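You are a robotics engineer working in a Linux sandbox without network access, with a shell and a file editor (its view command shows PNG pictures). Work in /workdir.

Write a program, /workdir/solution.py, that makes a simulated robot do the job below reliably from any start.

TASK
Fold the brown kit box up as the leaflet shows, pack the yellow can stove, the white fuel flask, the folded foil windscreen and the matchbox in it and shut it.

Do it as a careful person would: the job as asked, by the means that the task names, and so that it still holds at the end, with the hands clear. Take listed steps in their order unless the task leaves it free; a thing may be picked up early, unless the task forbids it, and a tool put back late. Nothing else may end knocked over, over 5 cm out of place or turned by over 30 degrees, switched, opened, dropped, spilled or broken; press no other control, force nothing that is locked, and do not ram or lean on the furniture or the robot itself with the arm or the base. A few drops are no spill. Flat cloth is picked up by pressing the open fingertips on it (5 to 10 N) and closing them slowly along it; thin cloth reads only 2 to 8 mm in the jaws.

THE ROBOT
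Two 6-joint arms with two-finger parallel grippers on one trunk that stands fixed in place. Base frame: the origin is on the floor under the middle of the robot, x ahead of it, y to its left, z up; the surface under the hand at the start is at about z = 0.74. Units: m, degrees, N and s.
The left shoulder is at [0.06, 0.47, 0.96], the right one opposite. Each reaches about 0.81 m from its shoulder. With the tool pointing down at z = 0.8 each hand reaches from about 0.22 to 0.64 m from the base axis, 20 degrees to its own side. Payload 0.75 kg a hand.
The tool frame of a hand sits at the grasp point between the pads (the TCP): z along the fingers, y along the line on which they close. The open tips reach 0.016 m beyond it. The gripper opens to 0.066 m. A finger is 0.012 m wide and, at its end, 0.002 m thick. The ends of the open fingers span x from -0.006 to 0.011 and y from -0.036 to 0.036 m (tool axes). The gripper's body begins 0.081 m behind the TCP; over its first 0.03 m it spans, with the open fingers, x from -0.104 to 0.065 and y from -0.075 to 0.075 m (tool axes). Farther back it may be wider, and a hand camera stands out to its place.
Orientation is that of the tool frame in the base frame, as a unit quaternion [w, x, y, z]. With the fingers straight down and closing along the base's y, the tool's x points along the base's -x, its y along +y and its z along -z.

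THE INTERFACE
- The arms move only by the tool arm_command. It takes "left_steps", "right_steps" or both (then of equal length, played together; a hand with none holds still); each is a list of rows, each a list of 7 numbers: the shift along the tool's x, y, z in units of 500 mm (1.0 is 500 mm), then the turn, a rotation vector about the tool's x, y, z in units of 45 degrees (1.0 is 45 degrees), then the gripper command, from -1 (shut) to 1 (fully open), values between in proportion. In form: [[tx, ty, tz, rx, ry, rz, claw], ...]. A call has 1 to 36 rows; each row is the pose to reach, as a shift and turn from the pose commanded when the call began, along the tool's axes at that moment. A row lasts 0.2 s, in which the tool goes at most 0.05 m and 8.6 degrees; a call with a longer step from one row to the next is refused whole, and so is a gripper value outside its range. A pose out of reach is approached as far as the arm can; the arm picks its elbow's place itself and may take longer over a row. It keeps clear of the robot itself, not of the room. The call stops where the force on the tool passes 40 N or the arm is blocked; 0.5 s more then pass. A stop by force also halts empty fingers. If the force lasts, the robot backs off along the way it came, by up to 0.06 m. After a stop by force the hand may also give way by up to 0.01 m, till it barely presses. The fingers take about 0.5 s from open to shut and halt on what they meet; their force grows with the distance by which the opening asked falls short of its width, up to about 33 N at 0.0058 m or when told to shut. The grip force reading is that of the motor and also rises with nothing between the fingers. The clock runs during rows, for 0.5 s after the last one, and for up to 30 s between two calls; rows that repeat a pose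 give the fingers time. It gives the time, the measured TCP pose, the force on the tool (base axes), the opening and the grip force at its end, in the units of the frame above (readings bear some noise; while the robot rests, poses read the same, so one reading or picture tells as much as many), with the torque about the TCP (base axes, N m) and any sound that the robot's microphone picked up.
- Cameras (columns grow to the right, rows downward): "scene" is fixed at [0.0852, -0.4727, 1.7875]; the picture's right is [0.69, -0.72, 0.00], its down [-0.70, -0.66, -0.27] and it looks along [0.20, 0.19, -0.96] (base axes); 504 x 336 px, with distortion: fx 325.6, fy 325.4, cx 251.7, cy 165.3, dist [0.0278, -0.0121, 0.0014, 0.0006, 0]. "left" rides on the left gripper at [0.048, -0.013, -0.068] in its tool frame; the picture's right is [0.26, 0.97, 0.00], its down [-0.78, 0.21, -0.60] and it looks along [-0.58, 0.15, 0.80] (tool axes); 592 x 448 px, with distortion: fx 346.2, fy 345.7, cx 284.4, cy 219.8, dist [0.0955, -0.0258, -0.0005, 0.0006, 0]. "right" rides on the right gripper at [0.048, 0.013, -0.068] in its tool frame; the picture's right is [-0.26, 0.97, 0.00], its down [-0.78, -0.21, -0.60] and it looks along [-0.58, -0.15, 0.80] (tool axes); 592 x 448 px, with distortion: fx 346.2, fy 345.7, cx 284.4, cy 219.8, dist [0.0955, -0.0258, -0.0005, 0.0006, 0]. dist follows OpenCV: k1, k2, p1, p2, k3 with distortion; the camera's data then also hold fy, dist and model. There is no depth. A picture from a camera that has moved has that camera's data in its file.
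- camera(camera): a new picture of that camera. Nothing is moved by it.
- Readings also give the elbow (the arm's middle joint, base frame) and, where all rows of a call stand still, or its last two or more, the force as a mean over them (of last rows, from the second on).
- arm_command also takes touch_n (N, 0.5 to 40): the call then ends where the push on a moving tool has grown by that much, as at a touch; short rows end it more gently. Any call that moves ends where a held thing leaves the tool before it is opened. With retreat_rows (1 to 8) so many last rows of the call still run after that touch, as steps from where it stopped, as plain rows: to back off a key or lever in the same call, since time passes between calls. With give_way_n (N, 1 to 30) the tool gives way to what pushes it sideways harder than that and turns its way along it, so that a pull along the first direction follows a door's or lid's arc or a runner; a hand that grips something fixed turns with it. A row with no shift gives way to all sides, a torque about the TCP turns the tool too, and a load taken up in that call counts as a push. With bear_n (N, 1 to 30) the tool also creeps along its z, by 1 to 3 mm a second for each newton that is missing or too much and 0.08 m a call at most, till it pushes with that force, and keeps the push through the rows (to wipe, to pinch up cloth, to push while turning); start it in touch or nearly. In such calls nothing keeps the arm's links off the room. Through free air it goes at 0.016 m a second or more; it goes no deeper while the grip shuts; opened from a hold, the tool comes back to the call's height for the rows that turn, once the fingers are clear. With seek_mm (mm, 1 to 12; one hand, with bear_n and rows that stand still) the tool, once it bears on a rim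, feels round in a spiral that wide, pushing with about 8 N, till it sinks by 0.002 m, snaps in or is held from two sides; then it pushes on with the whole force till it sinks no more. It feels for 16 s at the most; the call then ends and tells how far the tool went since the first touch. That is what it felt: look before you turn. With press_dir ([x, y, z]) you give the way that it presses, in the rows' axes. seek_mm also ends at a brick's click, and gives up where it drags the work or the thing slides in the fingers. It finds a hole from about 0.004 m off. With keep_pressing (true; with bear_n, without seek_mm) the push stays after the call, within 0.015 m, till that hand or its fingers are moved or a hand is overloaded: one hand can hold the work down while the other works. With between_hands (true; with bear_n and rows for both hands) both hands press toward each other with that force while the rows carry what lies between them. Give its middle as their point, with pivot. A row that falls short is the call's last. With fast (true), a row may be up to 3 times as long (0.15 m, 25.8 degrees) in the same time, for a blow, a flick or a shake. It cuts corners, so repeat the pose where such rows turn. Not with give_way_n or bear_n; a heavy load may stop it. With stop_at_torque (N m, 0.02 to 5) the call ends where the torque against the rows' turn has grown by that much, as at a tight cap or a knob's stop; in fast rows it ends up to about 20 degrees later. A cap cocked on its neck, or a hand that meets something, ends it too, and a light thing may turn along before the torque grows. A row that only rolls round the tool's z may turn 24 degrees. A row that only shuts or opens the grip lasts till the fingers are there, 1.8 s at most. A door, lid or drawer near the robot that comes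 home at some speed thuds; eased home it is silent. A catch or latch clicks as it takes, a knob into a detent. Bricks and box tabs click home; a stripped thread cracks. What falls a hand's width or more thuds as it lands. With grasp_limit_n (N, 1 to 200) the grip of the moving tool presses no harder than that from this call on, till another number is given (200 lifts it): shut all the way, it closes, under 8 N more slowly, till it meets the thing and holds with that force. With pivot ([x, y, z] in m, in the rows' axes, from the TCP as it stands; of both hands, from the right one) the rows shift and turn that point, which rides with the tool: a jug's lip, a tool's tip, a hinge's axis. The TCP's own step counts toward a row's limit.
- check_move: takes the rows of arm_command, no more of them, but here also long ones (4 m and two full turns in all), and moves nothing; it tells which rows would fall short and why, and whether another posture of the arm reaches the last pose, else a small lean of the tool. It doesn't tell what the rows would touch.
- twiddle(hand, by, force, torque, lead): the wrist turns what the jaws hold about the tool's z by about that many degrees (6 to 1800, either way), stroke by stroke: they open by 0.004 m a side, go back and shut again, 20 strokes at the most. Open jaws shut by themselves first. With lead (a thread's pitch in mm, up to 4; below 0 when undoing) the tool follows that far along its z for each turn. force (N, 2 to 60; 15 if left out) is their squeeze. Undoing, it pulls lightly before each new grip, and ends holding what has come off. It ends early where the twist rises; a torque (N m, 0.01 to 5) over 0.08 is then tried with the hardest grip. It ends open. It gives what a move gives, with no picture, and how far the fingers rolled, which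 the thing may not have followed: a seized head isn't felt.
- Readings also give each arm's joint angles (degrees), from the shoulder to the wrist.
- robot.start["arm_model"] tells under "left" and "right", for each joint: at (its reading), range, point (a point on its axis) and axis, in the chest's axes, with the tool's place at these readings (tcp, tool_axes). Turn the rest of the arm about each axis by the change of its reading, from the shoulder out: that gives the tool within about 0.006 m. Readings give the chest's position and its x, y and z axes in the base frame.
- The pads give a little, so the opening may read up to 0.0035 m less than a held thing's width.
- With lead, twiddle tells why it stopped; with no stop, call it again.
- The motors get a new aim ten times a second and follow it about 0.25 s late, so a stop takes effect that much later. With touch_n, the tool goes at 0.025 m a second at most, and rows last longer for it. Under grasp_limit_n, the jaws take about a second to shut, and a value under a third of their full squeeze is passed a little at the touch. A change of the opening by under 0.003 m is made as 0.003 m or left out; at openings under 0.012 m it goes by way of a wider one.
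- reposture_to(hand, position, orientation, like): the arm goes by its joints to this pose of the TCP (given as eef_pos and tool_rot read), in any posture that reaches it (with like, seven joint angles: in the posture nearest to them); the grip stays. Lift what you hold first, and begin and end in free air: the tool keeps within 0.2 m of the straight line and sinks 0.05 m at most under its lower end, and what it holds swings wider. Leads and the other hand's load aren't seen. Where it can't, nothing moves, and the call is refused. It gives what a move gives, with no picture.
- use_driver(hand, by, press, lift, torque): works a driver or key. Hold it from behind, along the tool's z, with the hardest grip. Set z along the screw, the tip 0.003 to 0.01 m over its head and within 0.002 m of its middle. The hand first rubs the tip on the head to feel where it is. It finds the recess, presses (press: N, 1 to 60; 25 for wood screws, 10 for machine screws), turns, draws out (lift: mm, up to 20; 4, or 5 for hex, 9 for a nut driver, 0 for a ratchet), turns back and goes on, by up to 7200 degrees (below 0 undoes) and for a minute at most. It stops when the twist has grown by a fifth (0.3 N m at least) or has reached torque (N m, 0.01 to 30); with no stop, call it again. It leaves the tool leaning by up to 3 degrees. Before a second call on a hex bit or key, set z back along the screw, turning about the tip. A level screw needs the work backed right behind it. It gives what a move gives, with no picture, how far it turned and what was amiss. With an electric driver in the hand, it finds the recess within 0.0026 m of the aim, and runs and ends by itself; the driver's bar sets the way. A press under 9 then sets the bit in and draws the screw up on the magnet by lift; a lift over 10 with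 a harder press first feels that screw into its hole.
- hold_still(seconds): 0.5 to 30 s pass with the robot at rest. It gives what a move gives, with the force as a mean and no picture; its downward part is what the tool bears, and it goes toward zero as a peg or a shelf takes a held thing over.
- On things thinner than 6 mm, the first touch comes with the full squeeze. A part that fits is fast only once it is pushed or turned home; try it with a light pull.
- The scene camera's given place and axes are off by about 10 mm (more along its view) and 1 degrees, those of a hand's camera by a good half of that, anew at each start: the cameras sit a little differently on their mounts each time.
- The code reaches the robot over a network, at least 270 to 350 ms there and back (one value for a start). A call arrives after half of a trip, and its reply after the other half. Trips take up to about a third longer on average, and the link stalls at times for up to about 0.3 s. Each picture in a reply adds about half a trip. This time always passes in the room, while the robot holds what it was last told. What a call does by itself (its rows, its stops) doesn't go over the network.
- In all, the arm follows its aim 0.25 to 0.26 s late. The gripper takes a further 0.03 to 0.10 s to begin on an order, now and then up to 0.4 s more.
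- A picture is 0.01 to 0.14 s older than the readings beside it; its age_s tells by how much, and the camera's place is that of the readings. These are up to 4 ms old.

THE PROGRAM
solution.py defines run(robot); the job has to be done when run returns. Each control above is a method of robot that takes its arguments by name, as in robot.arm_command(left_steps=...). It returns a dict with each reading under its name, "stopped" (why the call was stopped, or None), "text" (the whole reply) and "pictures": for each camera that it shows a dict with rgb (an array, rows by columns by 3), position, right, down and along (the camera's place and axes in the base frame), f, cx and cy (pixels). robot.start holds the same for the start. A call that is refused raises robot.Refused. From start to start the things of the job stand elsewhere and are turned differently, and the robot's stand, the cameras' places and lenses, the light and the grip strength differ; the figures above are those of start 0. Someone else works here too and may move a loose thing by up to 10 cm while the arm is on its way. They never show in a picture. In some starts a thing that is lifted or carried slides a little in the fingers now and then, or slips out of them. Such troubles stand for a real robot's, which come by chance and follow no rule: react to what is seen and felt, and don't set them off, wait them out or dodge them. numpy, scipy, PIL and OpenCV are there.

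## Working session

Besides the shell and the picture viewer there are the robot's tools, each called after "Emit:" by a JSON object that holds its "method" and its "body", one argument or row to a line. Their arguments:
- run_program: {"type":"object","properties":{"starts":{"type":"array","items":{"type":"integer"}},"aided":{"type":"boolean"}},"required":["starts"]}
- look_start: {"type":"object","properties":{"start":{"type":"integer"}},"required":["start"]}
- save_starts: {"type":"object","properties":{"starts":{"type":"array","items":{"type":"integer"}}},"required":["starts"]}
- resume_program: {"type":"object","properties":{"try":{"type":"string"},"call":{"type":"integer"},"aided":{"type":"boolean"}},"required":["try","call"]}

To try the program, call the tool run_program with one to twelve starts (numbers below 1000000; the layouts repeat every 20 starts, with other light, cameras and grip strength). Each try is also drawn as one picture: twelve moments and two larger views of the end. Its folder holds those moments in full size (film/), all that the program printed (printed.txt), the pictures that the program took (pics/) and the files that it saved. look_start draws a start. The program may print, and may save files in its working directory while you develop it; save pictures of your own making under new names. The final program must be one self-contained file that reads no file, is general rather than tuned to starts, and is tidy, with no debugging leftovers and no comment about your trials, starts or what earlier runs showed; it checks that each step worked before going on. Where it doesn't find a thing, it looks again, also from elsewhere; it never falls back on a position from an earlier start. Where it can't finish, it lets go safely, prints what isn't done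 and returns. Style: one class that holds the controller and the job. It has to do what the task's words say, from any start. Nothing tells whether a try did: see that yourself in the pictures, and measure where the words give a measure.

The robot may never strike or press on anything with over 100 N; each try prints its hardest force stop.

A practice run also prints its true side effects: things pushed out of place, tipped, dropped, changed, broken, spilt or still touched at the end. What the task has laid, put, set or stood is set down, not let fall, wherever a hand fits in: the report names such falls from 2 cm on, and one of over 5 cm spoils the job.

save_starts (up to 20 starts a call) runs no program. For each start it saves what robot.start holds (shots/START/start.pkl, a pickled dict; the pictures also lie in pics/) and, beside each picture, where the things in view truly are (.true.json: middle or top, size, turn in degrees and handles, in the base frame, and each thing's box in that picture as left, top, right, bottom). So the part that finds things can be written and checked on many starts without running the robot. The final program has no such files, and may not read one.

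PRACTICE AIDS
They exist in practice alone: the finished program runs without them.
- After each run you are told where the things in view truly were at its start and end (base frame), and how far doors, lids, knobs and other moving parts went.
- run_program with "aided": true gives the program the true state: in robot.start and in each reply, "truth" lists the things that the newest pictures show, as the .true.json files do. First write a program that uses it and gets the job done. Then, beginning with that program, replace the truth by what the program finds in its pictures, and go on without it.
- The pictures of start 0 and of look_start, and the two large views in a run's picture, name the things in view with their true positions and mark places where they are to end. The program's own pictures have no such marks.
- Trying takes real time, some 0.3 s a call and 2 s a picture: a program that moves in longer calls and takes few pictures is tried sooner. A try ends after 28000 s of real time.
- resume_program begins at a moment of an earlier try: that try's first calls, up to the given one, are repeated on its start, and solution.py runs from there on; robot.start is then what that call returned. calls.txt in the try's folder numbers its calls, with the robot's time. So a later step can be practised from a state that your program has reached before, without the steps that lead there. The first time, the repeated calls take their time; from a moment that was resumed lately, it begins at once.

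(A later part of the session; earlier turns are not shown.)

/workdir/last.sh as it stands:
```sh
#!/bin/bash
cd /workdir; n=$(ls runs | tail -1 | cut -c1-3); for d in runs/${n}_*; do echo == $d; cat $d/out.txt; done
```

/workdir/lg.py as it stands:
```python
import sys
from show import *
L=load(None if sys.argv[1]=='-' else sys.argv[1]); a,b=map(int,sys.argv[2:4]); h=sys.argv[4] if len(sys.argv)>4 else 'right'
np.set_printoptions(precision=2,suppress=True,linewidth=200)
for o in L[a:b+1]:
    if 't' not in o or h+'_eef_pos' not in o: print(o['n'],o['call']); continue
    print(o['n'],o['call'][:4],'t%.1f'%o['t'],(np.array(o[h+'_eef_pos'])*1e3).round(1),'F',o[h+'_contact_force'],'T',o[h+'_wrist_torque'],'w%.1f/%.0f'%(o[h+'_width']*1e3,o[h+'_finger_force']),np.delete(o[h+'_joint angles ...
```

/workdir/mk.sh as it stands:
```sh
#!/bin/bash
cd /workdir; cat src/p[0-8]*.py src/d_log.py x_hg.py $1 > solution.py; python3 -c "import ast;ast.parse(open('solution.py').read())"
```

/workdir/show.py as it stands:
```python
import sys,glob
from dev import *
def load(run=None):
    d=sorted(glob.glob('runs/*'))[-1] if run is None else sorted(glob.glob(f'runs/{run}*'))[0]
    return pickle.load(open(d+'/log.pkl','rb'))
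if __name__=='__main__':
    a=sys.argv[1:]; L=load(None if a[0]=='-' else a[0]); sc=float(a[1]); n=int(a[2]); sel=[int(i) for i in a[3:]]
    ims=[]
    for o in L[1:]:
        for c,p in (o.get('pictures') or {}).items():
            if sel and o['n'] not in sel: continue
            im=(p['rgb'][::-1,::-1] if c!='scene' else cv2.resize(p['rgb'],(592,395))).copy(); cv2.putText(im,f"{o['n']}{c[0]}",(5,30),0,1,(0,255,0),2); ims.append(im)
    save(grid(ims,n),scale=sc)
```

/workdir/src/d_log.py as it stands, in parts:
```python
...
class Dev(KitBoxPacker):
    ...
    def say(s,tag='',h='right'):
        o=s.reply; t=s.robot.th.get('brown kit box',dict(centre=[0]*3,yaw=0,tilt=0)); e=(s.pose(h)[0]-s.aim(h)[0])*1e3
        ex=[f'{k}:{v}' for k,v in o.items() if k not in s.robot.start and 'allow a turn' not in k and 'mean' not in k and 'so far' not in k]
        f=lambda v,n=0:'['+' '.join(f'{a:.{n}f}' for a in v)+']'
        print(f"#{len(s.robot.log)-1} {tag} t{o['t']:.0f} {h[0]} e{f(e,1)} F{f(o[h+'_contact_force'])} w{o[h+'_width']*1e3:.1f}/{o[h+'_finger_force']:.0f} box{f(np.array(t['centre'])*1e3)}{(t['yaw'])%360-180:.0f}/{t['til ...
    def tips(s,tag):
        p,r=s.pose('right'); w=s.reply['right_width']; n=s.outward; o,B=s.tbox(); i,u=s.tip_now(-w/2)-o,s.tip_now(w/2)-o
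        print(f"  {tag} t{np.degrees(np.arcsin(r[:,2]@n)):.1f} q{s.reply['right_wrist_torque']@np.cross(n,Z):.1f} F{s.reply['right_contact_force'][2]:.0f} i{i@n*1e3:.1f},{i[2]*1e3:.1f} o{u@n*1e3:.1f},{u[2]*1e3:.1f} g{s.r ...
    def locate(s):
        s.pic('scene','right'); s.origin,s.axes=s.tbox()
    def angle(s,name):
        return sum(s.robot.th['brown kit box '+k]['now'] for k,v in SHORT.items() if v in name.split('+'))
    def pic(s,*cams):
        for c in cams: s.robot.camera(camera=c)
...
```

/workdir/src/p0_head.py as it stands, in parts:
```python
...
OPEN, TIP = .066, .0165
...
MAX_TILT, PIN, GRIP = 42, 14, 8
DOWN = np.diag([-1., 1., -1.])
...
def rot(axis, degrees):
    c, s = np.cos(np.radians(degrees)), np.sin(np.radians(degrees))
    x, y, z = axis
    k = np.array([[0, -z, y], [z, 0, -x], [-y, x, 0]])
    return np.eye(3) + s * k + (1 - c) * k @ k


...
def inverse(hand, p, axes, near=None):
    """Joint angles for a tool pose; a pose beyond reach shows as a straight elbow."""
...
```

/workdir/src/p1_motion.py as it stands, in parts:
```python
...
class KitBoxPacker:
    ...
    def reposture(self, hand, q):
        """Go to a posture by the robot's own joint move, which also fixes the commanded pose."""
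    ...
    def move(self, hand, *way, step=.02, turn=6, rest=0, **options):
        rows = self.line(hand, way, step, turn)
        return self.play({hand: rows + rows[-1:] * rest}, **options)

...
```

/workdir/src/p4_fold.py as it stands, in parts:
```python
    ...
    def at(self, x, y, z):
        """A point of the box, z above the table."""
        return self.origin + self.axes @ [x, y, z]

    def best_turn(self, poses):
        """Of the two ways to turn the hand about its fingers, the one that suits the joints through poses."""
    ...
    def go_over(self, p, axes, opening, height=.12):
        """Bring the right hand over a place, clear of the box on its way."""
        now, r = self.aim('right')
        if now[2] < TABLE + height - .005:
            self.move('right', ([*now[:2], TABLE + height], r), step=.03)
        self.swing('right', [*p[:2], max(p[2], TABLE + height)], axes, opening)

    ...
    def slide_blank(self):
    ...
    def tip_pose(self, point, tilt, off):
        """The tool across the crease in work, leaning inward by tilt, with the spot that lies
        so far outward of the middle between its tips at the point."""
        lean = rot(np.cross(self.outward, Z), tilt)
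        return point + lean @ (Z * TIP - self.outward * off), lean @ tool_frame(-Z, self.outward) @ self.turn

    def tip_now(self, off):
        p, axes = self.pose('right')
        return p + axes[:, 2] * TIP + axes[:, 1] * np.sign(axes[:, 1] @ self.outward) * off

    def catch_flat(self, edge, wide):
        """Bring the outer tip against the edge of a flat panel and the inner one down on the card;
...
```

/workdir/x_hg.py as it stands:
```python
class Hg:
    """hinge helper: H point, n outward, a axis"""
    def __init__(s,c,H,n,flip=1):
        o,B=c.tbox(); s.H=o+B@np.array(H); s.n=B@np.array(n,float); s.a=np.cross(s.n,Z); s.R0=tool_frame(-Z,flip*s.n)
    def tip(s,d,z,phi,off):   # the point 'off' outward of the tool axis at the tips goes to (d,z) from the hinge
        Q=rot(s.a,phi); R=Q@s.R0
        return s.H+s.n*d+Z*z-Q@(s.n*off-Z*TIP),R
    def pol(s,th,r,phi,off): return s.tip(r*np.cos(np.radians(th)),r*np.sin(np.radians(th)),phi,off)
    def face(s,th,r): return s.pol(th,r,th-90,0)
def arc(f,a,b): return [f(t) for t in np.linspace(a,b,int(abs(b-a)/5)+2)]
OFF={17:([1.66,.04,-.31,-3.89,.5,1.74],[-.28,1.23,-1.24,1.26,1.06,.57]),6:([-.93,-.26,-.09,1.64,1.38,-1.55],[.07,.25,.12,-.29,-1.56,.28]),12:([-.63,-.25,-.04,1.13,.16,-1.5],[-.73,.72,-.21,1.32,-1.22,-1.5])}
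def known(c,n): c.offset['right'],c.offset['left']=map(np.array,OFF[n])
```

```bash
cd /workdir; ./last.sh
```

```text
== runs/020_start17
#8 slid t11 r e[-3.0 10.0 -0.4] F[1 6 11] w66.0/0 box[415 -368 741]1/0  
#16 slid t23 r e[-1.8 10.5 -0.0] F[4 7 10] w65.1/0 box[416 -384 741]0/0  
  pushed t-5.7 q-0.0 F-1 i85.0,7.4 o148.0,1.2 g1 ;  pressed t-5.8 q0.7 F17 i86.6,7.1 o148.4,0.7 g0 ;  level -3.0 t-2.7 q-0.5 F11 i85.1,3.8 o147.9,0.9 g0 ;  closed t-2.7 q-0.4 F11 i86.2,3.8 o148.5,0.9 g8 ;#34  to 49 tilt 42 w 60 t59 r e[-0.7 -1.2 -1.6] F[5 -1 17] w49.9/0 box[412 -385 741]0/0  
#37  released t73 r e[-0.9 -0.0 -5.9] F[2 1 -5] w66.0/0 box[412 -385 742]0/0  
  pushed t-5.6 q0.0 F-1 i85.7,7.1 o148.7,1.0 g1 ;  pressed t-5.8 q0.6 F18 i87.1,6.9 o148.9,0.5 g0 ;  level -3.0 t-3.0 q0.1 F13 i86.1,3.6 o148.8,0.3 g0 ;  closed t-2.7 q-0.5 F12 i86.5,3.6 o148.4,0.7 g6 ;#53  to 49 tilt 42 w 60 t105 r e[-0.4 -1.2 -1.4] F[6 -0 16] w50.1/0 box[408 -386 741]0/0  
#56  released t119 r e[-1.3 0.1 -6.5] F[0 -0 -5] w66.0/0 box[407 -386 742]0/0  
  pushed t-6.1 q0.0 F-2 i85.9,7.8 o148.8,1.1 g1 ;  pressed t-6.1 q0.6 F19 i87.2,7.3 o148.9,0.7 g0 ;  level -3.0 t-2.7 q-0.5 F13 i85.9,4.0 o148.6,1.0 g0 ;  closed t-2.7 q-0.5 F12 i85.8,3.7 o148.0,0.8 g8 ;#72  to 49 tilt 42 w 60 t151 r e[-0.4 -1.1 -1.7] F[2 -3 20] w49.9/0 box[403 -386 741]0/0  
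#75  released t166 r e[-1.3 -0.7 -6.1] F[2 1 -6] w65.8/0 box[403 -386 742]0/0  
  pushed t-5.5 q0.0 F-1 i85.3,7.3 o148.0,1.2 g1 ;  pressed t-5.9 q0.3 F18 i87.5,6.9 o149.1,0.5 g0 ;  level -2.5 t-2.5 q-0.6 F13 i86.1,4.0 o148.9,1.3 g0 ;  closed t-2.5 q-0.5 F13 i86.3,4.0 o148.3,1.3 g8 ;#92  to 49 tilt 42 w 60 t198 r e[0.1 -1.0 0.1] F[5 -0 20] w52.2/0 box[399 -387 741]0/0 SL=2 
#95  released t213 r e[-1.0 -0.1 -5.1] F[1 -0 -5] w63.9/0 box[399 -387 742]0/0  
  pushed t-5.8 q0.1 F-1 i83.9,7.6 o147.8,1.1 g1 ;  pressed t-5.8 q0.5 F19 i85.4,7.0 o148.1,0.6 g0 ;  level -3.0 t-2.6 q-0.5 F11 i84.4,3.7 o148.0,0.8 g0 ;  closed t-2.8 q-0.4 F13 i85.3,3.9 o148.6,0.8 g8 ;#111  to 50 tilt 41 w 60 t244 r e[-1.6 -1.6 -1.7] F[4 -3 15] w49.5/0 box[394 -388 741]0/0 SL=3 
#114  released t259 r e[-0.7 -0.9 -5.8] F[1 0 -5] w64.4/0 box[394 -388 742]0/0  
  pushed t-5.6 q0.0 F0 i83.8,7.3 o148.4,1.0 g1 ;  pressed t-6.1 q0.5 F18 i84.9,7.4 o148.0,0.6 g0 ;  level -2.5 t-2.5 q-0.5 F12 i83.7,3.8 o148.0,0.9 g0 ;  closed t-2.6 q-0.5 F13 i84.7,3.8 o148.4,0.9 g8 ;#131  to 48 tilt 38 w 60 t290 r e[-0.7 -1.1 -0.9] F[8 -1 10] w50.8/0 box[388 -389 741]0/0 SL=13 
#134  released t305 r e[-1.4 0.2 -5.7] F[2 2 -5] w66.0/0 box[387 -389 742]0/0  
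  pressed t-0.6 q-0.8 F20 i82.9,3.6 o148.9,3.0 g0 ;  closed t-0.6 q-0.9 F20 i83.0,3.7 o147.6,3.0 g5 ;#145  to 37 tilt 19 w 62 t320 r e[-1.6 -2.1 0.2] F[7 1 13] w61.4/7 box[383 -390 741]1/0 SL=37 
#146  to 62 tilt 39 w 59 t322 r e[2.5 -2.8 0.8] F[8 -1 16] w52.2/5 box[377 -391 741]1/0 SL=52 
#149  released t336 r e[0.6 2.1 -6.1] F[1 -0 -5] w65.5/0 box[376 -390 742]1/0 SL=27 
  pressed t-0.6 q-0.8 F20 i79.7,3.6 o145.0,2.9 g0 ;  closed t-1.0 q-0.5 F22 i80.0,3.6 o140.4,2.6 g9 ;#160  to 57 tilt 23 w 57 t351 r e[-1.0 1.0 0.0] F[6 2 11] w53.6/5 box[372 -391 741]2/0 SL=58 
#161  to 81 tilt 42 w 52 t353 r e[3.6 1.1 0.7] F[8 -2 20] w44.9/5 box[367 -392 741]2/0 SL=76 
#164  released t368 r e[-0.0 2.6 -5.5] F[1 1 -6] w64.4/0 box[365 -392 742]2/0 SL=43 
```

```bash
cd /workdir; cat > e9.py <<'E'
def job(c):
    known(c,17); h='right'
    c.reposture(h,inverse(h,np.array([.36,-.40,.95]),DOWN)); c.locate()
    c.slide_blank()
    for mode in (0,1):
        c.locate(); c.outward=c.axes@X; wide=.0625; edge=c.at(.149,.03,0)
        c.turn=np.eye(3); c.turn=c.best_turn([c.tip_pose(edge,t,0) for t in range(0,43,6)])
        c.go_over(*c.tip_pose(edge+c.outward*.007,0,wide/2),wide)
        tilt=c.catch_flat(edge,wide)
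        c.move(h,(*c.tip_pose(c.pin,tilt,.0005-wide/2),wide-.008),grasp_limit_n=GRIP,rest=3); c.tips('closed'); c.say()
        for t in [0,3,6,9,12,15,18,21,24]:
            c.move(h,c.tip_pose(c.pin,t,.0005-wide/2),turn=.5 if t==0 else 2,rest=1); c.tips(f'{t}'); c.say(); 
            if t in(6,12): c.pic('right')
        c.move(h,c.tip_pose(c.pin,0,-wide/2)); c.move(h,(*c.tip_pose(c.pin,0,-OPEN/2),OPEN),(None,None,None,np.zeros(3)),c.tip_pose(c.pin+Z*.05,0,-OPEN/2))
        break
E
./mk.sh e9.py
```

```text
(no output)
```

Emit:
{"method": "run_program", "body": {
  "starts": [17],
  "aided": true
}}

```text
start 17: the program ran to its end; ended at 73 s after 46 calls; force stops 0; side effects: none; picture: runs/021_start17/film.png
truly, at the start (base frame, m): brown kit box middle [0.409, -0.329, 0.741], turned -179.0 degrees; yellow can stove middle [0.402, -0.044, 0.772], turned 110.0 degrees; brown kit box inside top [0.409, -0.331, 0.743], turned -179.0 degrees; white fuel flask middle [0.473, 0.025, 0.761], turned 110.0 degrees; folded foil windscreen middle [0.553, 0.054, 0.758], turned 110.0 degrees; matchbox middle [0.373, 0.036, 0.757], turned -160.0 degrees; brown kit box front wall middle [0.407, -0.206, 0.741], turned to -0.0 degrees (shut 90.0, open 0.0); brown kit box wall top middle [0.406, -0.176, 0.741], turned to -0.0 degrees (shut 90.0, open 0.0); brown kit box right side middle [0.286, -0.331, 0.741], turned to 0.0 degrees (shut 90.0, open 0.0); brown kit box inner wall middle [0.405, -0.146, 0.741], turned to -0.0 degrees (shut 90.0, open 0.0); brown kit box right front ear middle [0.284, -0.209, 0.741], turned to -0.0 degrees (shut 90.0, open 0.0); brown kit box left side middle [0.532, -0.326, 0.741], turned to 0.0 degrees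 (shut 90.0, open 0.0); brown kit box left front ear middle [0.53, -0.204, 0.741], turned to -0.0 degrees (shut 90.0, open 0.0); brown kit box back wall middle [0.412, -0.452, 0.741], turned to -0.0 degrees (shut 90.0, open 0.0); brown kit box right back ear middle [0.289, -0.454, 0.741], turned to 0.0 degrees (shut 90.0, open 0.0); brown kit box left back ear middle [0.535, -0.449, 0.741], turned to 0.0 degrees (shut 90.0, open 0.0)
truly, at the end (base frame, m): brown kit box middle [0.422, -0.382, 0.742], turned -180.0 degrees; yellow can stove middle [0.402, -0.044, 0.772], turned 110.0 degrees; brown kit box inside top [0.422, -0.384, 0.743], turned -180.0 degrees; white fuel flask middle [0.473, 0.025, 0.761], turned 110.0 degrees; folded foil windscreen middle [0.553, 0.054, 0.758], turned 110.0 degrees; matchbox middle [0.373, 0.036, 0.757], turned -160.0 degrees; brown kit box left side middle [0.545, -0.381, 0.742], turned to -0.0 degrees (shut 90.0, open 0.0); brown kit box left front ear middle [0.544, -0.259, 0.742], turned to 0.2 degrees (shut 90.0, open 0.0); brown kit box front wall middle [0.421, -0.259, 0.742], turned to 0.0 degrees (shut 90.0, open 0.0); brown kit box left back ear middle [0.546, -0.504, 0.742], turned to 0.1 degrees (shut 90.0, open 0.0); brown kit box wall top middle [0.421, -0.229, 0.742], turned to 0.0 degrees (shut 90.0, open 0.0); box leaflet middle [0.719, -0.344, 0.873], turned -87.0 degrees; brown kit box back wall middle [0.423, -0.505, 0.742], turned to -0.0 degrees (shut 90.0, open 0.0); brown kit box inner wall middle [0.42, -0.2, 0.742], turned to 0.0 degrees (shut 90.0, open 0.0); brown kit box right side middle [0.299, -0.383, 0.742], turned to 0.0 degrees (shut 90.0, open 0.0); brown kit box right front ear middle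 [0.298, -0.26, 0.742], turned to 0.0 degrees (shut 90.0, open 0.0)
truly, parts that move: brown kit box front wall turns from 90 (shut) to 0 (open) degrees: -0 at the start, -0 to -0 on the way, 0 at the end; brown kit box wall top turns from 90 (shut) to 0 (open) degrees: -0 at the start, -0 to -0 on the way, 0 at the end; brown kit box right side turns from 90 (shut) to 0 (open) degrees: 0 at the start, 0 to 0 on the way, 0 at the end; brown kit box inner wall turns from 90 (shut) to 0 (open) degrees: -0 at the start, -0 to -0 on the way, 0 at the end; brown kit box right front ear turns from 90 (shut) to 0 (open) degrees: -0 at the start, -0 to -0 on the way, 0 at the end; brown kit box left side turns from 90 (shut) to 0 (open) degrees: 0 at the start, 0 to 13.9 on the way, -0 at the end; brown kit box left front ear turns from 90 (shut) to 0 (open) degrees: -0 at the start, -0 to 0.2 on the way, 0.2 at the end; brown kit box back wall turns from 90 (shut) to 0 (open) degrees: -0 at the start, -0 to -0 on the way, -0 at the end
```

```bash
cd /workdir; ./last.sh
```

```text
== runs/021_start17
#8 slid t11 r e[-2.6 10.8 -0.4] F[3 7 13] w65.1/0 box[415 -370 742]1/0  
#16 slid t23 r e[-2.1 10.5 0.1] F[6 7 11] w65.1/0 box[416 -383 741]1/0  
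  pushed t-5.7 q0.0 F-2 i86.0,7.4 o149.0,1.1 g1 ;  pressed t-5.8 q0.5 F20 i87.2,6.9 o149.0,0.5 g0 ;  level -3.0 t-2.9 q-0.5 F11 i86.3,3.7 o149.0,0.5 g0 ;  closed t-2.8 q-0.5 F12 i86.3,3.9 o148.5,0.8 g9 ;#33  t52 r e[0.4 -0.3 -0.3] F[7 1 12] w62.3/9 box[413 -384 741]1/0  
  0 t-0.2 q-0.6 F12 i86.4,3.9 o148.5,3.7 g8 ;#34  t55 r e[0.5 -0.4 -0.4] F[9 2 12] w62.1/8 box[413 -384 741]1/0 SL=3 
  3 t3.1 q-0.6 F12 i86.3,3.8 o148.3,7.2 g8 ;#35  t56 r e[0.3 -0.6 -0.3] F[9 2 12] w62.1/8 box[413 -384 741]1/0 SL=7 
  6 t5.9 q-0.6 F11 i86.4,3.9 o148.0,10.3 g7 ;#36  t58 r e[0.4 -0.5 -0.3] F[12 2 11] w61.9/7 box[413 -384 741]1/0 SL=10 
  9 t8.8 q-0.6 F12 i86.4,3.8 o147.3,13.2 g6 ;#38  t60 r e[0.3 -0.6 -0.5] F[12 1 12] w61.6/6 box[413 -384 741]1/0 SL=14 
  12 t11.3 q-0.4 F12 i86.7,3.8 o141.0,14.6 g0 ;#39  t62 r e[-3.2 -0.9 -1.3] F[6 1 12] w55.4/0 box[412 -384 741]1/0  
  15 t14.1 q-0.4 F13 i86.8,3.8 o140.6,17.4 g0 ;#41  t64 r e[-3.0 -1.3 -1.5] F[5 1 13] w55.4/0 box[412 -384 741]1/0  
  18 t17.4 q-0.4 F11 i86.8,3.9 o139.5,20.4 g0 ;#42  t65 r e[-3.1 -1.2 -1.5] F[7 2 11] w55.2/0 box[412 -384 741]1/0  
  21 t20.2 q-0.4 F12 i87.0,3.8 o138.6,22.8 g0 ;#43  t67 r e[-2.9 -1.3 -1.9] F[8 1 12] w55.0/0 box[412 -384 741]1/0  
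  24 t23.1 q-0.4 F11 i87.0,3.9 o137.6,25.4 g0 ;#44  t68 r e[-2.7 -1.6 -2.0] F[8 4 11] w55.0/0 box[412 -384 741]1/0  
```

```bash
cd /workdir; python3 show.py - 1.3 2 37 40; python3 lg.py - 32 41
```

```text
32 arm_ t46.0 [ 531.9 -354.3  757.9] F [10.3, 1.8, 10.9] T [-0.02, 0.52, 0.15] w62.8/0 [ 12.3  44.2  81.9   4.2  56.6 -79.1] 
33 arm_ t52.4 [ 531.6 -354.2  758.2] F [6.7, 1.0, 11.5] T [-0.14, 0.46, 0.08] w62.3/9 [ 12.3  44.1  82.    4.2  56.5 -79.1] 
34 arm_ t54.6 [ 530.8 -354.9  759.6] F [9.3, 2.0, 11.8] T [-0.01, 0.56, 0.09] w62.1/8 [ 12.6  42.4  85.1   3.5  52.5 -78.4] 
35 arm_ t56.1 [ 529.7 -355.8  761.2] F [8.8, 1.5, 11.9] T [0.0, 0.61, 0.07] w62.1/8 [ 12.8  40.3  88.9   2.8  47.6 -77.7] 
36 arm_ t57.6 [ 528.8 -356.4  762.7] F [11.5, 1.7, 10.8] T [0.04, 0.62, 0.05] w61.9/7 [ 13.1  38.7  91.9   1.9  43.4 -76.8] 
37 camera
38 arm_ t59.7 [ 527.6 -357.3  763.9] F [11.7, 1.4, 11.5] T [-0.02, 0.63, 0.14] w61.6/6 [ 13.3  37.1  95.1   0.7  39.  -75.6] 
39 arm_ t61.6 [ 522.8 -358.3  764.4] F [6.0, 0.8, 12.1] T [0.02, 0.36, 0.09] w55.4/0 [ 13.8  35.5  98.7  -1.2  34.8 -73.4] 
40 camera
41 arm_ t63.6 [ 521.8 -359.5  765.5] F [5.2, 1.4, 13.4] T [-0.02, 0.43, -0.02] w55.4/0 [ 14.2  34.3 101.5  -3.3  30.5 -71.2] 
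```

View /workdir/v/a.png

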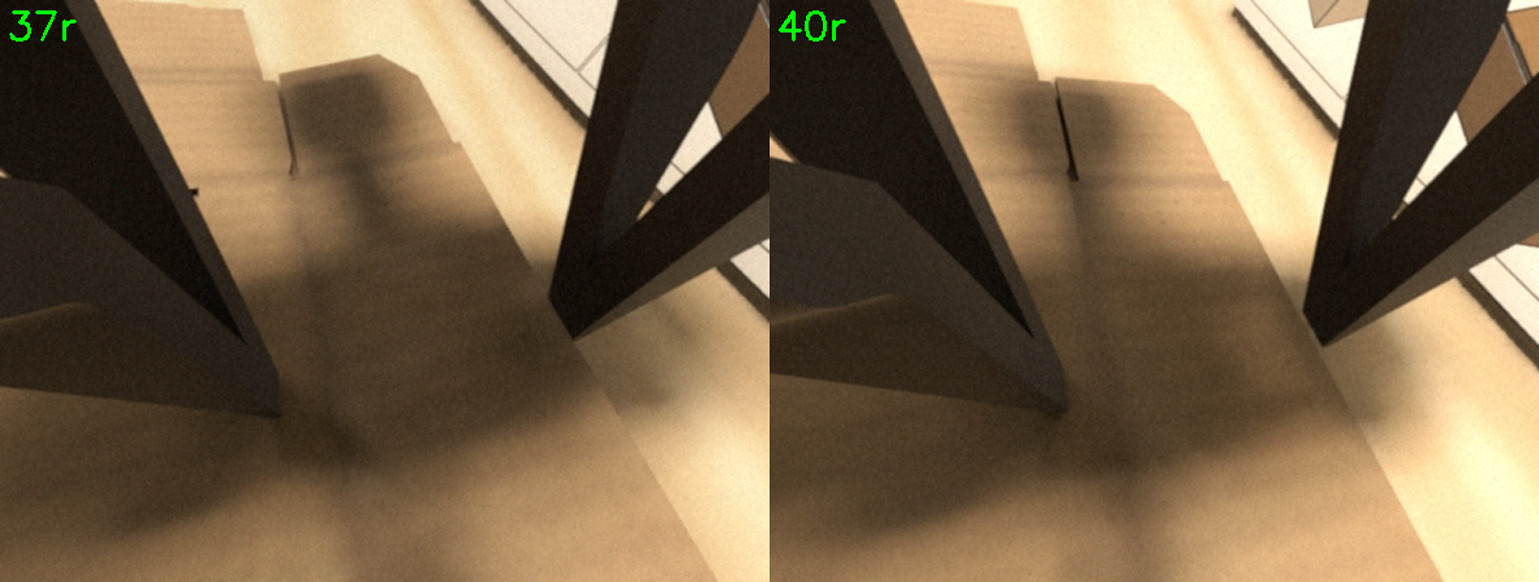

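```bash
cd /workdir; cat > e9.py <<'E'
def job(c):
    known(c,17); h='right'
    c.reposture(h,inverse(h,np.array([.36,-.40,.95]),DOWN)); c.locate()
    c.slide_blank()
    for name,edge,outward,L,lim in (('SL',(.149,.03),X,.0525,12),('wL',(.1345,-.25),X,.0425,8),('fl',(0,-.3775),-Y,.0455,16),('I+T',(0,.206),Y,.053,12)):
        c.locate(); c.outward=c.axes@outward; wide=L+.01; edge=c.at(*edge,0)
        c.turn=np.eye(3); c.turn=c.best_turn([c.tip_pose(edge,t,0) for t in range(0,43,6)])
        c.go_over(*c.tip_pose(edge+c.outward*.007,0,wide/2),wide)
        tilt=c.catch_flat(edge,wide)
        c.move(h,(*c.tip_pose(c.pin,tilt,.0005-wide/2),wide-.010),grasp_limit_n=GRIP,rest=3); c.tips('closed'); c.say()
        for t in [0,3,6,9,12,15,18,21,24,30,36,42]:
            c.move(h,c.tip_pose(c.pin,t,.0005-wide/2),turn=.5 if t==0 else 2,rest=1,grasp_limit_n=8 if t<3 else lim)
            print(f"{t}: {c.reply['right_width']*1e3:.1f}/{c.reply['right_finger_force']:.1f} {c.angle(name):.1f}",end=' | ',file=c.robot.out)
        c.move(h,c.tip_pose(c.pin,0,-wide/2)); c.move(h,(*c.tip_pose(c.pin,0,-OPEN/2),OPEN),(None,None,None,np.zeros(3)),c.tip_pose(c.pin+Z*.05,0,-OPEN/2)); c.say()
E
./mk.sh e9.py
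```

```text
(no output)
```

Emit:
{"method": "run_program", "body": {
  "starts": [17],
  "aided": true
}}

```text
start 17: the program ran to its end; ended at 251 s after 142 calls; force stops 0; side effects: none; picture: runs/022_start17/film.png
truly, at the start (base frame, m): brown kit box middle [0.409, -0.329, 0.741], turned -179.0 degrees; yellow can stove middle [0.402, -0.044, 0.772], turned 110.0 degrees; brown kit box inside top [0.409, -0.331, 0.743], turned -179.0 degrees; white fuel flask middle [0.473, 0.025, 0.761], turned 110.0 degrees; folded foil windscreen middle [0.553, 0.054, 0.758], turned 110.0 degrees; matchbox middle [0.373, 0.036, 0.757], turned -160.0 degrees; brown kit box front wall middle [0.407, -0.206, 0.741], turned to -0.0 degrees (shut 90.0, open 0.0); brown kit box wall top middle [0.406, -0.176, 0.741], turned to -0.0 degrees (shut 90.0, open 0.0); brown kit box right side middle [0.286, -0.331, 0.741], turned to 0.0 degrees (shut 90.0, open 0.0); brown kit box inner wall middle [0.405, -0.146, 0.741], turned to -0.0 degrees (shut 90.0, open 0.0); brown kit box right front ear middle [0.284, -0.209, 0.741], turned to -0.0 degrees (shut 90.0, open 0.0); brown kit box left side middle [0.532, -0.326, 0.741], turned to 0.0 degrees (shut 90.0, open 0.0); brown kit box left front ear middle [0.53, -0.204, 0.741], turned to -0.0 degrees (shut 90.0, open 0.0); brown kit box back wall middle [0.412, -0.452, 0.741], turned to -0.0 degrees (shut 90.0, open 0.0); brown kit box right back ear middle [0.289, -0.454, 0.741], turned to 0.0 degrees (shut 90.0, open 0.0); brown kit box left back ear middle [0.535, -0.449, 0.741], turned to 0.0 degrees (shut 90.0, open 0.0)
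truly, at the end (base frame, m): brown kit box middle [0.44, -0.391, 0.742], turned -180.0 degrees; yellow can stove middle [0.402, -0.044, 0.772], turned 110.0 degrees; white fuel flask middle [0.473, 0.025, 0.761], turned 110.0 degrees; folded foil windscreen middle [0.553, 0.054, 0.758], turned 110.0 degrees; matchbox middle [0.373, 0.036, 0.757], turned -160.0 degrees; brown kit box inner wall middle [0.44, -0.209, 0.744], turned to 8.1 degrees (shut 90.0, open 0.0); brown kit box wall top middle [0.44, -0.238, 0.742], turned to -1.3 degrees (shut 90.0, open 0.0); brown kit box front wall middle [0.44, -0.268, 0.742], turned to -0.9 degrees (shut 90.0, open 0.0); brown kit box left front ear middle [0.563, -0.269, 0.743], turned to 0.1 degrees (shut 90.0, open 0.0); brown kit box right front ear middle [0.317, -0.269, 0.742], turned to 0.1 degrees (shut 90.0, open 0.0); brown kit box left side middle [0.563, -0.391, 0.742], turned to 0.4 degrees (shut 90.0, open 0.0); brown kit box right side middle [0.317, -0.391, 0.742], turned to 0.0 degrees (shut 90.0, open 0.0); kit goods board middle [0.468, 0.023, 0.75], turned 110.0 degrees; box leaflet middle [0.719, -0.344, 0.873], turned -87.0 degrees; brown kit box back wall middle [0.44, -0.514, 0.742], turned to 0.1 degrees (shut 90.0, open 0.0); brown kit box left back ear middle [0.563, -0.514, 0.742], turned to 0.2 degrees (shut 90.0, open 0.0)
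truly, parts that move: brown kit box front wall turns from 90 (shut) to 0 (open) degrees: -0 at the start, -0.9 to 0.1 on the way, -0.9 at the end; brown kit box wall top turns from 90 (shut) to 0 (open) degrees: -0 at the start, -2.1 to 13.8 on the way, -1.3 at the end; brown kit box right side turns from 90 (shut) to 0 (open) degrees: 0 at the start, 0 to 0 on the way, 0 at the end; brown kit box inner wall turns from 90 (shut) to 0 (open) degrees: -0 at the start, -0 to 30.8 on the way, 8.1 at the end; brown kit box right front ear turns from 90 (shut) to 0 (open) degrees: -0 at the start, -0 to 0.1 on the way, 0.1 at the end; brown kit box left side turns from 90 (shut) to 0 (open) degrees: 0 at the start, 0 to 13.9 on the way, 0.4 at the end; brown kit box left front ear turns from 90 (shut) to 0 (open) degrees: -0 at the start, -0 to 0.2 on the way, 0.1 at the end; brown kit box back wall turns from 90 (shut) to 0 (open) degrees: -0 at the start, -0 to 0.1 on the way, 0.1 at the end
```

```bash
cd /workdir; ./last.sh
```

```text
== runs/022_start17
#8 slid t11 r e[-2.7 10.6 -0.4] F[3 7 13] w65.1/0 box[415 -370 741]1/0  
#16 slid t23 r e[-1.9 10.8 -0.1] F[3 7 12] w65.1/0 box[416 -382 741]0/0  
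  pushed t-6.0 q0.0 F-3 i85.0,7.7 o147.9,1.0 g1 ;  pressed t-5.7 q0.4 F18 i86.1,6.9 o148.1,0.8 g0 ;  level -3.0 t-2.7 q-0.5 F12 i85.1,3.8 o147.9,0.8 g0 ;  closed t-2.8 q-0.5 F13 i86.1,4.0 o148.3,0.9 g9 ;#34  t54 r e[0.3 -0.2 -0.2] F[7 3 13] w62.3/9 box[412 -384 741]0/0  
0: 62.3/8.5 3.4 | 3: 62.1/10.2 7.1 | 6: 62.1/9.2 10.6 | 9: 61.9/9.5 13.9 | 12: 51.5/0.0 0.9 | 15: 51.5/0.1 0.9 | 18: 51.3/0.1 0.9 | 21: 51.3/0.0 0.9 | 24: 51.1/0.0 0.9 | 30: 51.1/0.0 0.9 | 36: 50.8/0.0 0.9 | 42: 50.1/0.1 0.9 | #48  t80 r e[-0.4 -0.1 -6.8] F[0 0 -6] w65.8/0 box[422 -382 742]0/0  
  pushed t-5.8 q0.0 F-1 i80.1,5.7 o132.7,0.3 g1 ;  pressed t-6.2 q0.5 F21 i81.4,5.5 o132.6,-0.1 g0 ;  level -3.0 t-3.4 q-0.3 F14 i80.5,3.1 o132.6,0.1 g0 ;  closed t-3.2 q-0.6 F13 i80.7,3.1 o132.3,0.2 g8 ;#65  t112 r e[-0.2 -0.3 0.0] F[6 -1 13] w51.7/8 box[419 -380 742]-1/0  
0: 51.5/7.3 3.5 | 3: 51.5/7.2 7.3 | 6: 51.3/6.8 10.7 | 9: 51.1/5.6 14.1 | 12: 50.8/5.5 16.9 | 15: 43.0/0.1 2.4 | 18: 42.8/0.0 2.4 | 21: 42.6/0.0 2.4 | 24: 42.6/0.1 2.4 | 30: 42.6/0.1 2.4 | 36: 42.1/0.0 2.4 | 42: 41.6/0.1 2.4 | #79  t137 r e[-1.0 -2.1 -5.6] F[0 -0 -5] w66.0/0 box[434 -385 742]0/0 wL=2 
  pushed t-6.0 q0.0 F-2 i324.3,6.1 o378.5,0.4 g0 ;  pressed t-5.7 q0.5 F15 i325.0,5.1 o378.5,-0.2 g0 ;  level -3.0 t-2.8 q-0.5 F12 i324.6,2.8 o378.8,0.2 g0 ;  closed t-2.8 q-0.2 F10 i324.6,2.9 o378.1,0.3 g8 ;#95  t167 r e[-0.2 -0.5 -0.2] F[-0 -1 10] w53.6/8 box[435 -379 742]0/0  
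0: 53.6/7.2 3.6 | 3: 49.0/9.7 6.8 | 6: 48.8/9.6 9.9 | 9: 48.5/8.9 13.3 | 12: 48.3/8.2 16.2 | 15: 48.3/7.3 19.2 | 18: 48.1/7.2 22.2 | 21: 47.8/5.9 25.3 | 24: 47.4/4.6 28.3 | 30: 44.6/0.2 9.1 | 36: 44.2/0.0 9.1 | 42: 43.9/0.0 9.1 | #109  t192 r e[0.4 -0.0 -5.2] F[2 -0 -5] w66.0/0 box[438 -388 742]-1/0 fl=7 
  pushed t-6.1 q0.1 F-3 i146.0,8.8 o208.9,2.1 g0 ;  pressed t-6.1 q0.4 F20 i146.7,8.3 o208.4,1.7 g0 ;  level -2.0 t-2.3 q-0.6 F15 i146.0,4.3 o208.9,1.8 g0 ;  closed t-2.3 q-0.5 F13 i146.0,4.3 o208.2,1.9 g8 ;#128  t224 r e[-0.4 0.4 0.2] F[4 3 13] w62.3/8 box[437 -393 742]0/0  
0: 62.3/8.2 2.5 | 3: 62.1/9.6 5.9 | 6: 62.1/9.0 9.3 | 9: 61.9/9.4 12.7 | 12: 61.6/9.9 16.1 | 15: 58.2/6.9 18.7 | 18: 54.3/4.8 20.1 | 21: 54.1/4.5 23.6 | 24: 54.1/4.4 26.2 | 30: 53.8/3.5 32.1 | 36: 53.6/2.3 38.4 | 42: 53.1/0.7 44.6 | #142  t251 r e[0.9 -1.8 -5.6] F[-0 0 -5] w66.0/0 box[440 -391 742]0/0 I=8 
```

```bash
cd /workdir; python3 - <<'E'
s=open('e9.py').read()
s=s.replace("for name,edge,outward,L,lim in (('SL',(.149,.03),X,.0525,12),('wL',(.1345,-.25),X,.0425,8),('fl',(0,-.3775),-Y,.0455,16),('I+T',(0,.206),Y,.053,12)):",
"for name,edge,outward,L,lim,ins,lean in (('SL',(.149,.03),X,.0525,10,.0045,0),('wL',(.1345,-.25),X,.0425,8,.0045,0),('fl',(0,-.3775),-Y,.0455,8,.01,20),('SR',(-.149,.03),-X,.0525,10,.0045,0),('wR',(-.1345,-.25),-X,.0425,8,.01,20)):")
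s=s.replace("wide=L+.01;","wide=L+ins;").replace("wide-.010)","wide-.007)").replace(",30,36,42]",",30]")
s=s.replace("c.move(h,c.tip_pose(c.pin,t,.0005-wide/2),turn","c.move(h,lp(t),turn")
s=s.replace("        for t in [","""        def lp(t):
            p,r=c.tip_pose(c.pin,t,.0005-wide/2); a=lean*np.clip((t-3)/3,0,1); ax=rot(np.cross(c.outward,Z),t)@c.outward; Q=rot(ax,a); piv=c.pin+np.cross(Z,c.outward)*-.006
            return piv+Q@(p-piv),Q@r
        for t in [""")
open('e9.py','w').write(s)
E
./mk.sh e9.py
```

```text
(no output)
```

Emit:
{"method": "run_program", "body": {
  "starts": [17],
  "aided": true
}}

```text
start 17: the program ran to its end; ended at 284 s after 162 calls; force stops 0; side effects: none; picture: runs/023_start17/film.png
truly, at the start (base frame, m): brown kit box middle [0.409, -0.329, 0.741], turned -179.0 degrees; yellow can stove middle [0.402, -0.044, 0.772], turned 110.0 degrees; brown kit box inside top [0.409, -0.331, 0.743], turned -179.0 degrees; white fuel flask middle [0.473, 0.025, 0.761], turned 110.0 degrees; folded foil windscreen middle [0.553, 0.054, 0.758], turned 110.0 degrees; matchbox middle [0.373, 0.036, 0.757], turned -160.0 degrees; brown kit box front wall middle [0.407, -0.206, 0.741], turned to -0.0 degrees (shut 90.0, open 0.0); brown kit box wall top middle [0.406, -0.176, 0.741], turned to -0.0 degrees (shut 90.0, open 0.0); brown kit box right side middle [0.286, -0.331, 0.741], turned to 0.0 degrees (shut 90.0, open 0.0); brown kit box inner wall middle [0.405, -0.146, 0.741], turned to -0.0 degrees (shut 90.0, open 0.0); brown kit box right front ear middle [0.284, -0.209, 0.741], turned to -0.0 degrees (shut 90.0, open 0.0); brown kit box left side middle [0.532, -0.326, 0.741], turned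 to 0.0 degrees (shut 90.0, open 0.0); brown kit box left front ear middle [0.53, -0.204, 0.741], turned to -0.0 degrees (shut 90.0, open 0.0); brown kit box back wall middle [0.412, -0.452, 0.741], turned to -0.0 degrees (shut 90.0, open 0.0); brown kit box right back ear middle [0.289, -0.454, 0.741], turned to 0.0 degrees (shut 90.0, open 0.0); brown kit box left back ear middle [0.535, -0.449, 0.741], turned to 0.0 degrees (shut 90.0, open 0.0)
truly, at the end (base frame, m): brown kit box middle [0.446, -0.383, 0.742], turned 178.0 degrees; yellow can stove middle [0.402, -0.044, 0.772], turned 110.0 degrees; brown kit box inside top [0.446, -0.385, 0.743], turned 178.0 degrees; white fuel flask middle [0.473, 0.025, 0.761], turned 110.0 degrees; folded foil windscreen middle [0.553, 0.054, 0.758], turned 110.0 degrees; matchbox middle [0.373, 0.036, 0.757], turned -160.0 degrees; brown kit box right lid wing middle [0.326, -0.625, 0.742], turned to -0.0 degrees (shut 90.0, open 0.0); brown kit box lid middle [0.439, -0.624, 0.742], turned to -0.0 degrees (shut 90.0, open 0.0); brown kit box right back ear middle [0.32, -0.502, 0.746], turned to 0.0 degrees (shut 90.0, open 0.0); brown kit box lid flap middle [0.436, -0.738, 0.742], turned to 1.2 degrees (shut 90.0, open 0.0); brown kit box back wall middle [0.443, -0.506, 0.742], turned to 0.0 degrees (shut 90.0, open 0.0); brown kit box left lid wing middle [0.552, -0.631, 0.744], turned to 7.1 degrees (shut 90.0, open 0.0); brown kit box right side middle [0.323, -0.38, 0.746], turned to 10.0 degrees (shut 90.0, open 0.0); brown kit box left back ear middle [0.565, -0.509, 0.742], turned to 0.2 degrees (shut 90.0, open 0.0); green camp t-shirt middle [0.661, -0.71, 0.775], its own corners (two of the hem, then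 the upper outer ends) [[0.742, -0.715, 0.742], [0.666, -0.733, 0.741], [0.645, -0.612, 0.741], [0.722, -0.783, 0.743]], the middle of its top edge [0.573, -0.653, 0.75], 17% lying open; brown kit box left side middle [0.569, -0.387, 0.742], turned to 0.3 degrees (shut 90.0, open 0.0)
truly, parts that move: brown kit box front wall turns from 90 (shut) to 0 (open) degrees: -0 at the start, -0 to -0 on the way, 0 at the end; brown kit box wall top turns from 90 (shut) to 0 (open) degrees: -0 at the start, -0 to -0 on the way, -0 at the end; brown kit box right side turns from 90 (shut) to 0 (open) degrees: 0 at the start, 0 to 33.9 on the way, 10 at the end; brown kit box inner wall turns from 90 (shut) to 0 (open) degrees: -0 at the start, -0 to -0 on the way, 0 at the end; brown kit box right front ear turns from 90 (shut) to 0 (open) degrees: -0 at the start, -0 to -0 on the way, 0 at the end; brown kit box left side turns from 90 (shut) to 0 (open) degrees: 0 at the start, -0.1 to 9.3 on the way, 0.3 at the end; brown kit box left front ear turns from 90 (shut) to 0 (open) degrees: -0 at the start, -0 to 0.3 on the way, 0.2 at the end; brown kit box back wall turns from 90 (shut) to 0 (open) degrees: -0 at the start, -0 to -0 on the way, 0 at the end
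```

```bash
cd /workdir; ./last.sh
```

```text
== runs/023_start17
#8 slid t11 r e[-3.5 11.6 -0.6] F[1 7 14] w65.1/0 box[415 -368 741]1/0  
#16 slid t23 r e[-2.7 10.7 -0.0] F[4 7 13] w65.1/0 box[417 -383 741]0/0  
  pushed t-5.6 q0.0 F-1 i90.8,6.7 o147.8,1.2 g1 ;  pressed t-5.7 q0.3 F17 i92.2,6.2 o148.0,0.6 g0 ;  level -3.0 t-2.5 q-0.5 F12 i91.3,3.9 o148.0,1.4 g0 ;  closed t-2.5 q0.1 F12 i91.4,3.8 o147.4,1.4 g8 ;#33  t53 r e[0.5 -0.2 0.0] F[2 1 12] w56.1/8 box[416 -384 741]1/0  
0: 56.1/8.3 3.0 | 3: 55.9/9.8 6.3 | 6: 55.9/9.6 9.3 | 9: 51.3/0.1 0.0 | 12: 51.3/0.1 0.0 | 15: 51.3/0.0 0.0 | 18: 51.1/0.1 0.0 | 21: 50.8/0.1 0.0 | 24: 50.8/0.0 0.0 | 30: 50.8/0.0 0.0 | #45  t75 r e[-1.4 1.0 -5.5] F[-1 0 -6] w66.0/0 box[428 -381 742]0/0  
  pushed t-5.9 q-0.1 F-1 i85.7,5.3 o133.7,0.3 g1 ;  pressed t-6.1 q0.5 F20 i86.9,4.9 o133.8,-0.1 g0 ;  level -3.5 t-3.4 q-0.5 F12 i85.9,3.1 o133.6,0.3 g0 ;  closed t-3.5 q-0.4 F12 i85.9,3.3 o133.2,0.3 g8 ;#61  t105 r e[0.4 -0.4 0.1] F[4 -2 12] w47.4/8 box[426 -380 742]-1/0  
0: 47.1/7.8 3.8 | 3: 47.1/7.1 7.0 | 6: 46.9/6.7 10.2 | 9: 46.7/7.0 13.3 | 12: 46.7/6.4 16.5 | 15: 46.7/5.5 19.6 | 18: 46.5/5.9 22.8 | 21: 45.3/6.8 25.1 | 24: 45.1/5.7 28.2 | 30: 37.7/0.0 9.8 | #73  t126 r e[-1.4 -0.6 -7.7] F[0 -1 -5] w66.0/0 box[443 -384 742]0/0 wL=7 
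  pushed t-5.8 q0.1 F-1 i321.0,6.3 o377.8,0.6 g1 ;  pressed t-5.7 q0.6 F20 i322.7,5.4 o378.8,-0.2 g0 ;  level -3.0 t-2.7 q-0.5 F14 i321.8,2.8 o378.6,0.2 g0 ;  closed t-2.7 q-0.4 F13 i321.9,2.9 o377.9,0.3 g8 ;#90  t156 r e[-0.3 0.0 -0.2] F[0 -0 13] w56.1/8 box[444 -382 742]0/0  
0: 56.1/7.2 3.3 | 3: 55.9/6.1 7.5 | 6: 55.4/5.3 11.4 | 9: 55.2/9.3 14.0 | 12: 55.0/8.6 16.6 | 15: 47.8/0.0 1.2 | 18: 47.8/0.1 1.2 | 21: 47.8/0.0 1.2 | 24: 47.8/0.0 1.2 | 30: 47.1/0.1 1.2 | #102  t180 r e[-0.8 1.2 -5.7] F[0 -0 -5] w66.0/0 box[444 -381 742]0/0  
  pushed t-5.8 q0.1 F-2 i92.9,8.1 o149.4,2.3 g0 ;  pressed t-6.1 q0.4 F21 i93.5,6.5 o149.1,0.6 g0 ;  level -2.5 t-2.4 q-0.6 F22 i92.9,2.9 o148.9,0.5 g0 ;  closed t-2.4 q-0.7 F21 i93.5,3.2 o149.2,0.9 g8 ;#120  t211 r e[1.2 -0.1 0.2] F[-6 -2 21] w55.7/8 box[451 -382 741]-1/0  
0: 55.7/7.8 2.5 | 3: 55.4/9.2 5.5 | 6: 55.2/8.5 9.0 | 9: 55.2/8.4 11.8 | 12: 55.0/8.0 15.0 | 15: 54.7/9.8 18.3 | 18: 54.7/8.7 21.4 | 21: 54.5/8.9 24.4 | 24: 54.3/8.4 27.4 | 30: 53.8/8.4 33.9 | #132  t231 r e[0.8 -1.1 -1.0] F[-0 -0 -6] w66.0/0 box[452 -382 742]-1/0 SR=10 
  pushed t-5.6 q0.1 F-3 i81.3,6.5 o132.7,1.5 g0 ;  pressed t-5.9 q0.5 F23 i80.7,4.9 o131.7,-0.3 g0 ;  level -2.5 t-2.4 q-0.7 F22 i80.3,2.3 o131.6,0.1 g0 ;  closed t-2.3 q-0.6 F22 i80.3,2.2 o130.7,0.2 g7 ;#150  t262 r e[1.0 -0.1 0.2] F[-6 3 22] w50.4/7 box[455 -381 742]0/0  
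0: 50.4/6.4 2.5 | 3: 50.1/6.1 6.3 | 6: 45.8/1.2 0.6 | 9: 45.1/0.0 0.6 | 12: 44.9/0.1 0.6 | 15: 44.6/0.0 0.6 | 18: 44.4/0.0 0.6 | 21: 44.2/0.0 0.6 | 24: 43.9/0.0 0.6 | 30: 43.5/0.0 0.6 | #162  t284 r e[-0.1 0.0 -1.3] F[1 1 -4] w66.0/0 box[446 -383 742]-2/0  
```

```bash
cd /workdir; cat > e9.py <<'E'
def job(c):
    known(c,17); h='right'
    c.reposture(h,inverse(h,np.array([.36,-.40,.95]),DOWN)); c.locate()
    c.tips=lambda t:None
    panels=[('SL',(.149,.03),X,.0525),('wL',(.1345,-.25),X,.0425),('fl',(0,-.3775),-Y,.0455),('SR',(-.149,.03),-X,.0525),('wR',(-.1345,-.25),-X,.0425)]
    for lim,ins in ((4,.01),(5.5,.01),(3,.01),(4,.005),(5.5,.005),(3,.005),(4,.007),(2,.007)):
        if not panels: break
        name,edge,outward,L=panels[0]
        c.locate(); c.slide_blank(); c.outward=c.axes@outward; wide=L+ins; edge=c.at(*edge,0)
        c.turn=np.eye(3); c.turn=c.best_turn([c.tip_pose(edge,t,0) for t in range(0,43,6)])
        c.go_over(*c.tip_pose(edge+c.outward*.007,0,wide/2),wide)
        tilt=c.catch_flat(edge,wide)
        c.move(h,(*c.tip_pose(c.pin,tilt,.0005-wide/2),wide-.007),grasp_limit_n=lim,rest=3)
        print(name,lim,ins,f"tilt {tilt} h {c.tip_now(wide/2)[2]*1e3-740:.1f}",end=' ',file=c.robot.out)
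        for t in [0,4,8,12,16,20,24,28,32]:
            c.move(h,c.tip_pose(c.pin,t,.0005-wide/2),turn=.5 if t==0 else 2,rest=1,grasp_limit_n=lim)
            print(f"{t}: {c.reply['right_width']*1e3:.1f}/{c.reply['right_finger_force']:.1f} {c.angle(name):.1f}",end=' | ',file=c.robot.out)
            if t>0 and c.angle(name)<t-2: break
        if c.angle(name)>2: panels.pop(0)
        print(file=c.robot.out)
        c.move(h,c.tip_pose(c.pin,0,-wide/2)); c.move(h,(*c.tip_pose(c.pin,0,-OPEN/2),OPEN),(None,None,None,np.zeros(3)),c.tip_pose(c.pin+Z*.05,0,-OPEN/2))
    c.robot.out.flush()
E
./mk.sh e9.py
```

```text
(no output)
```

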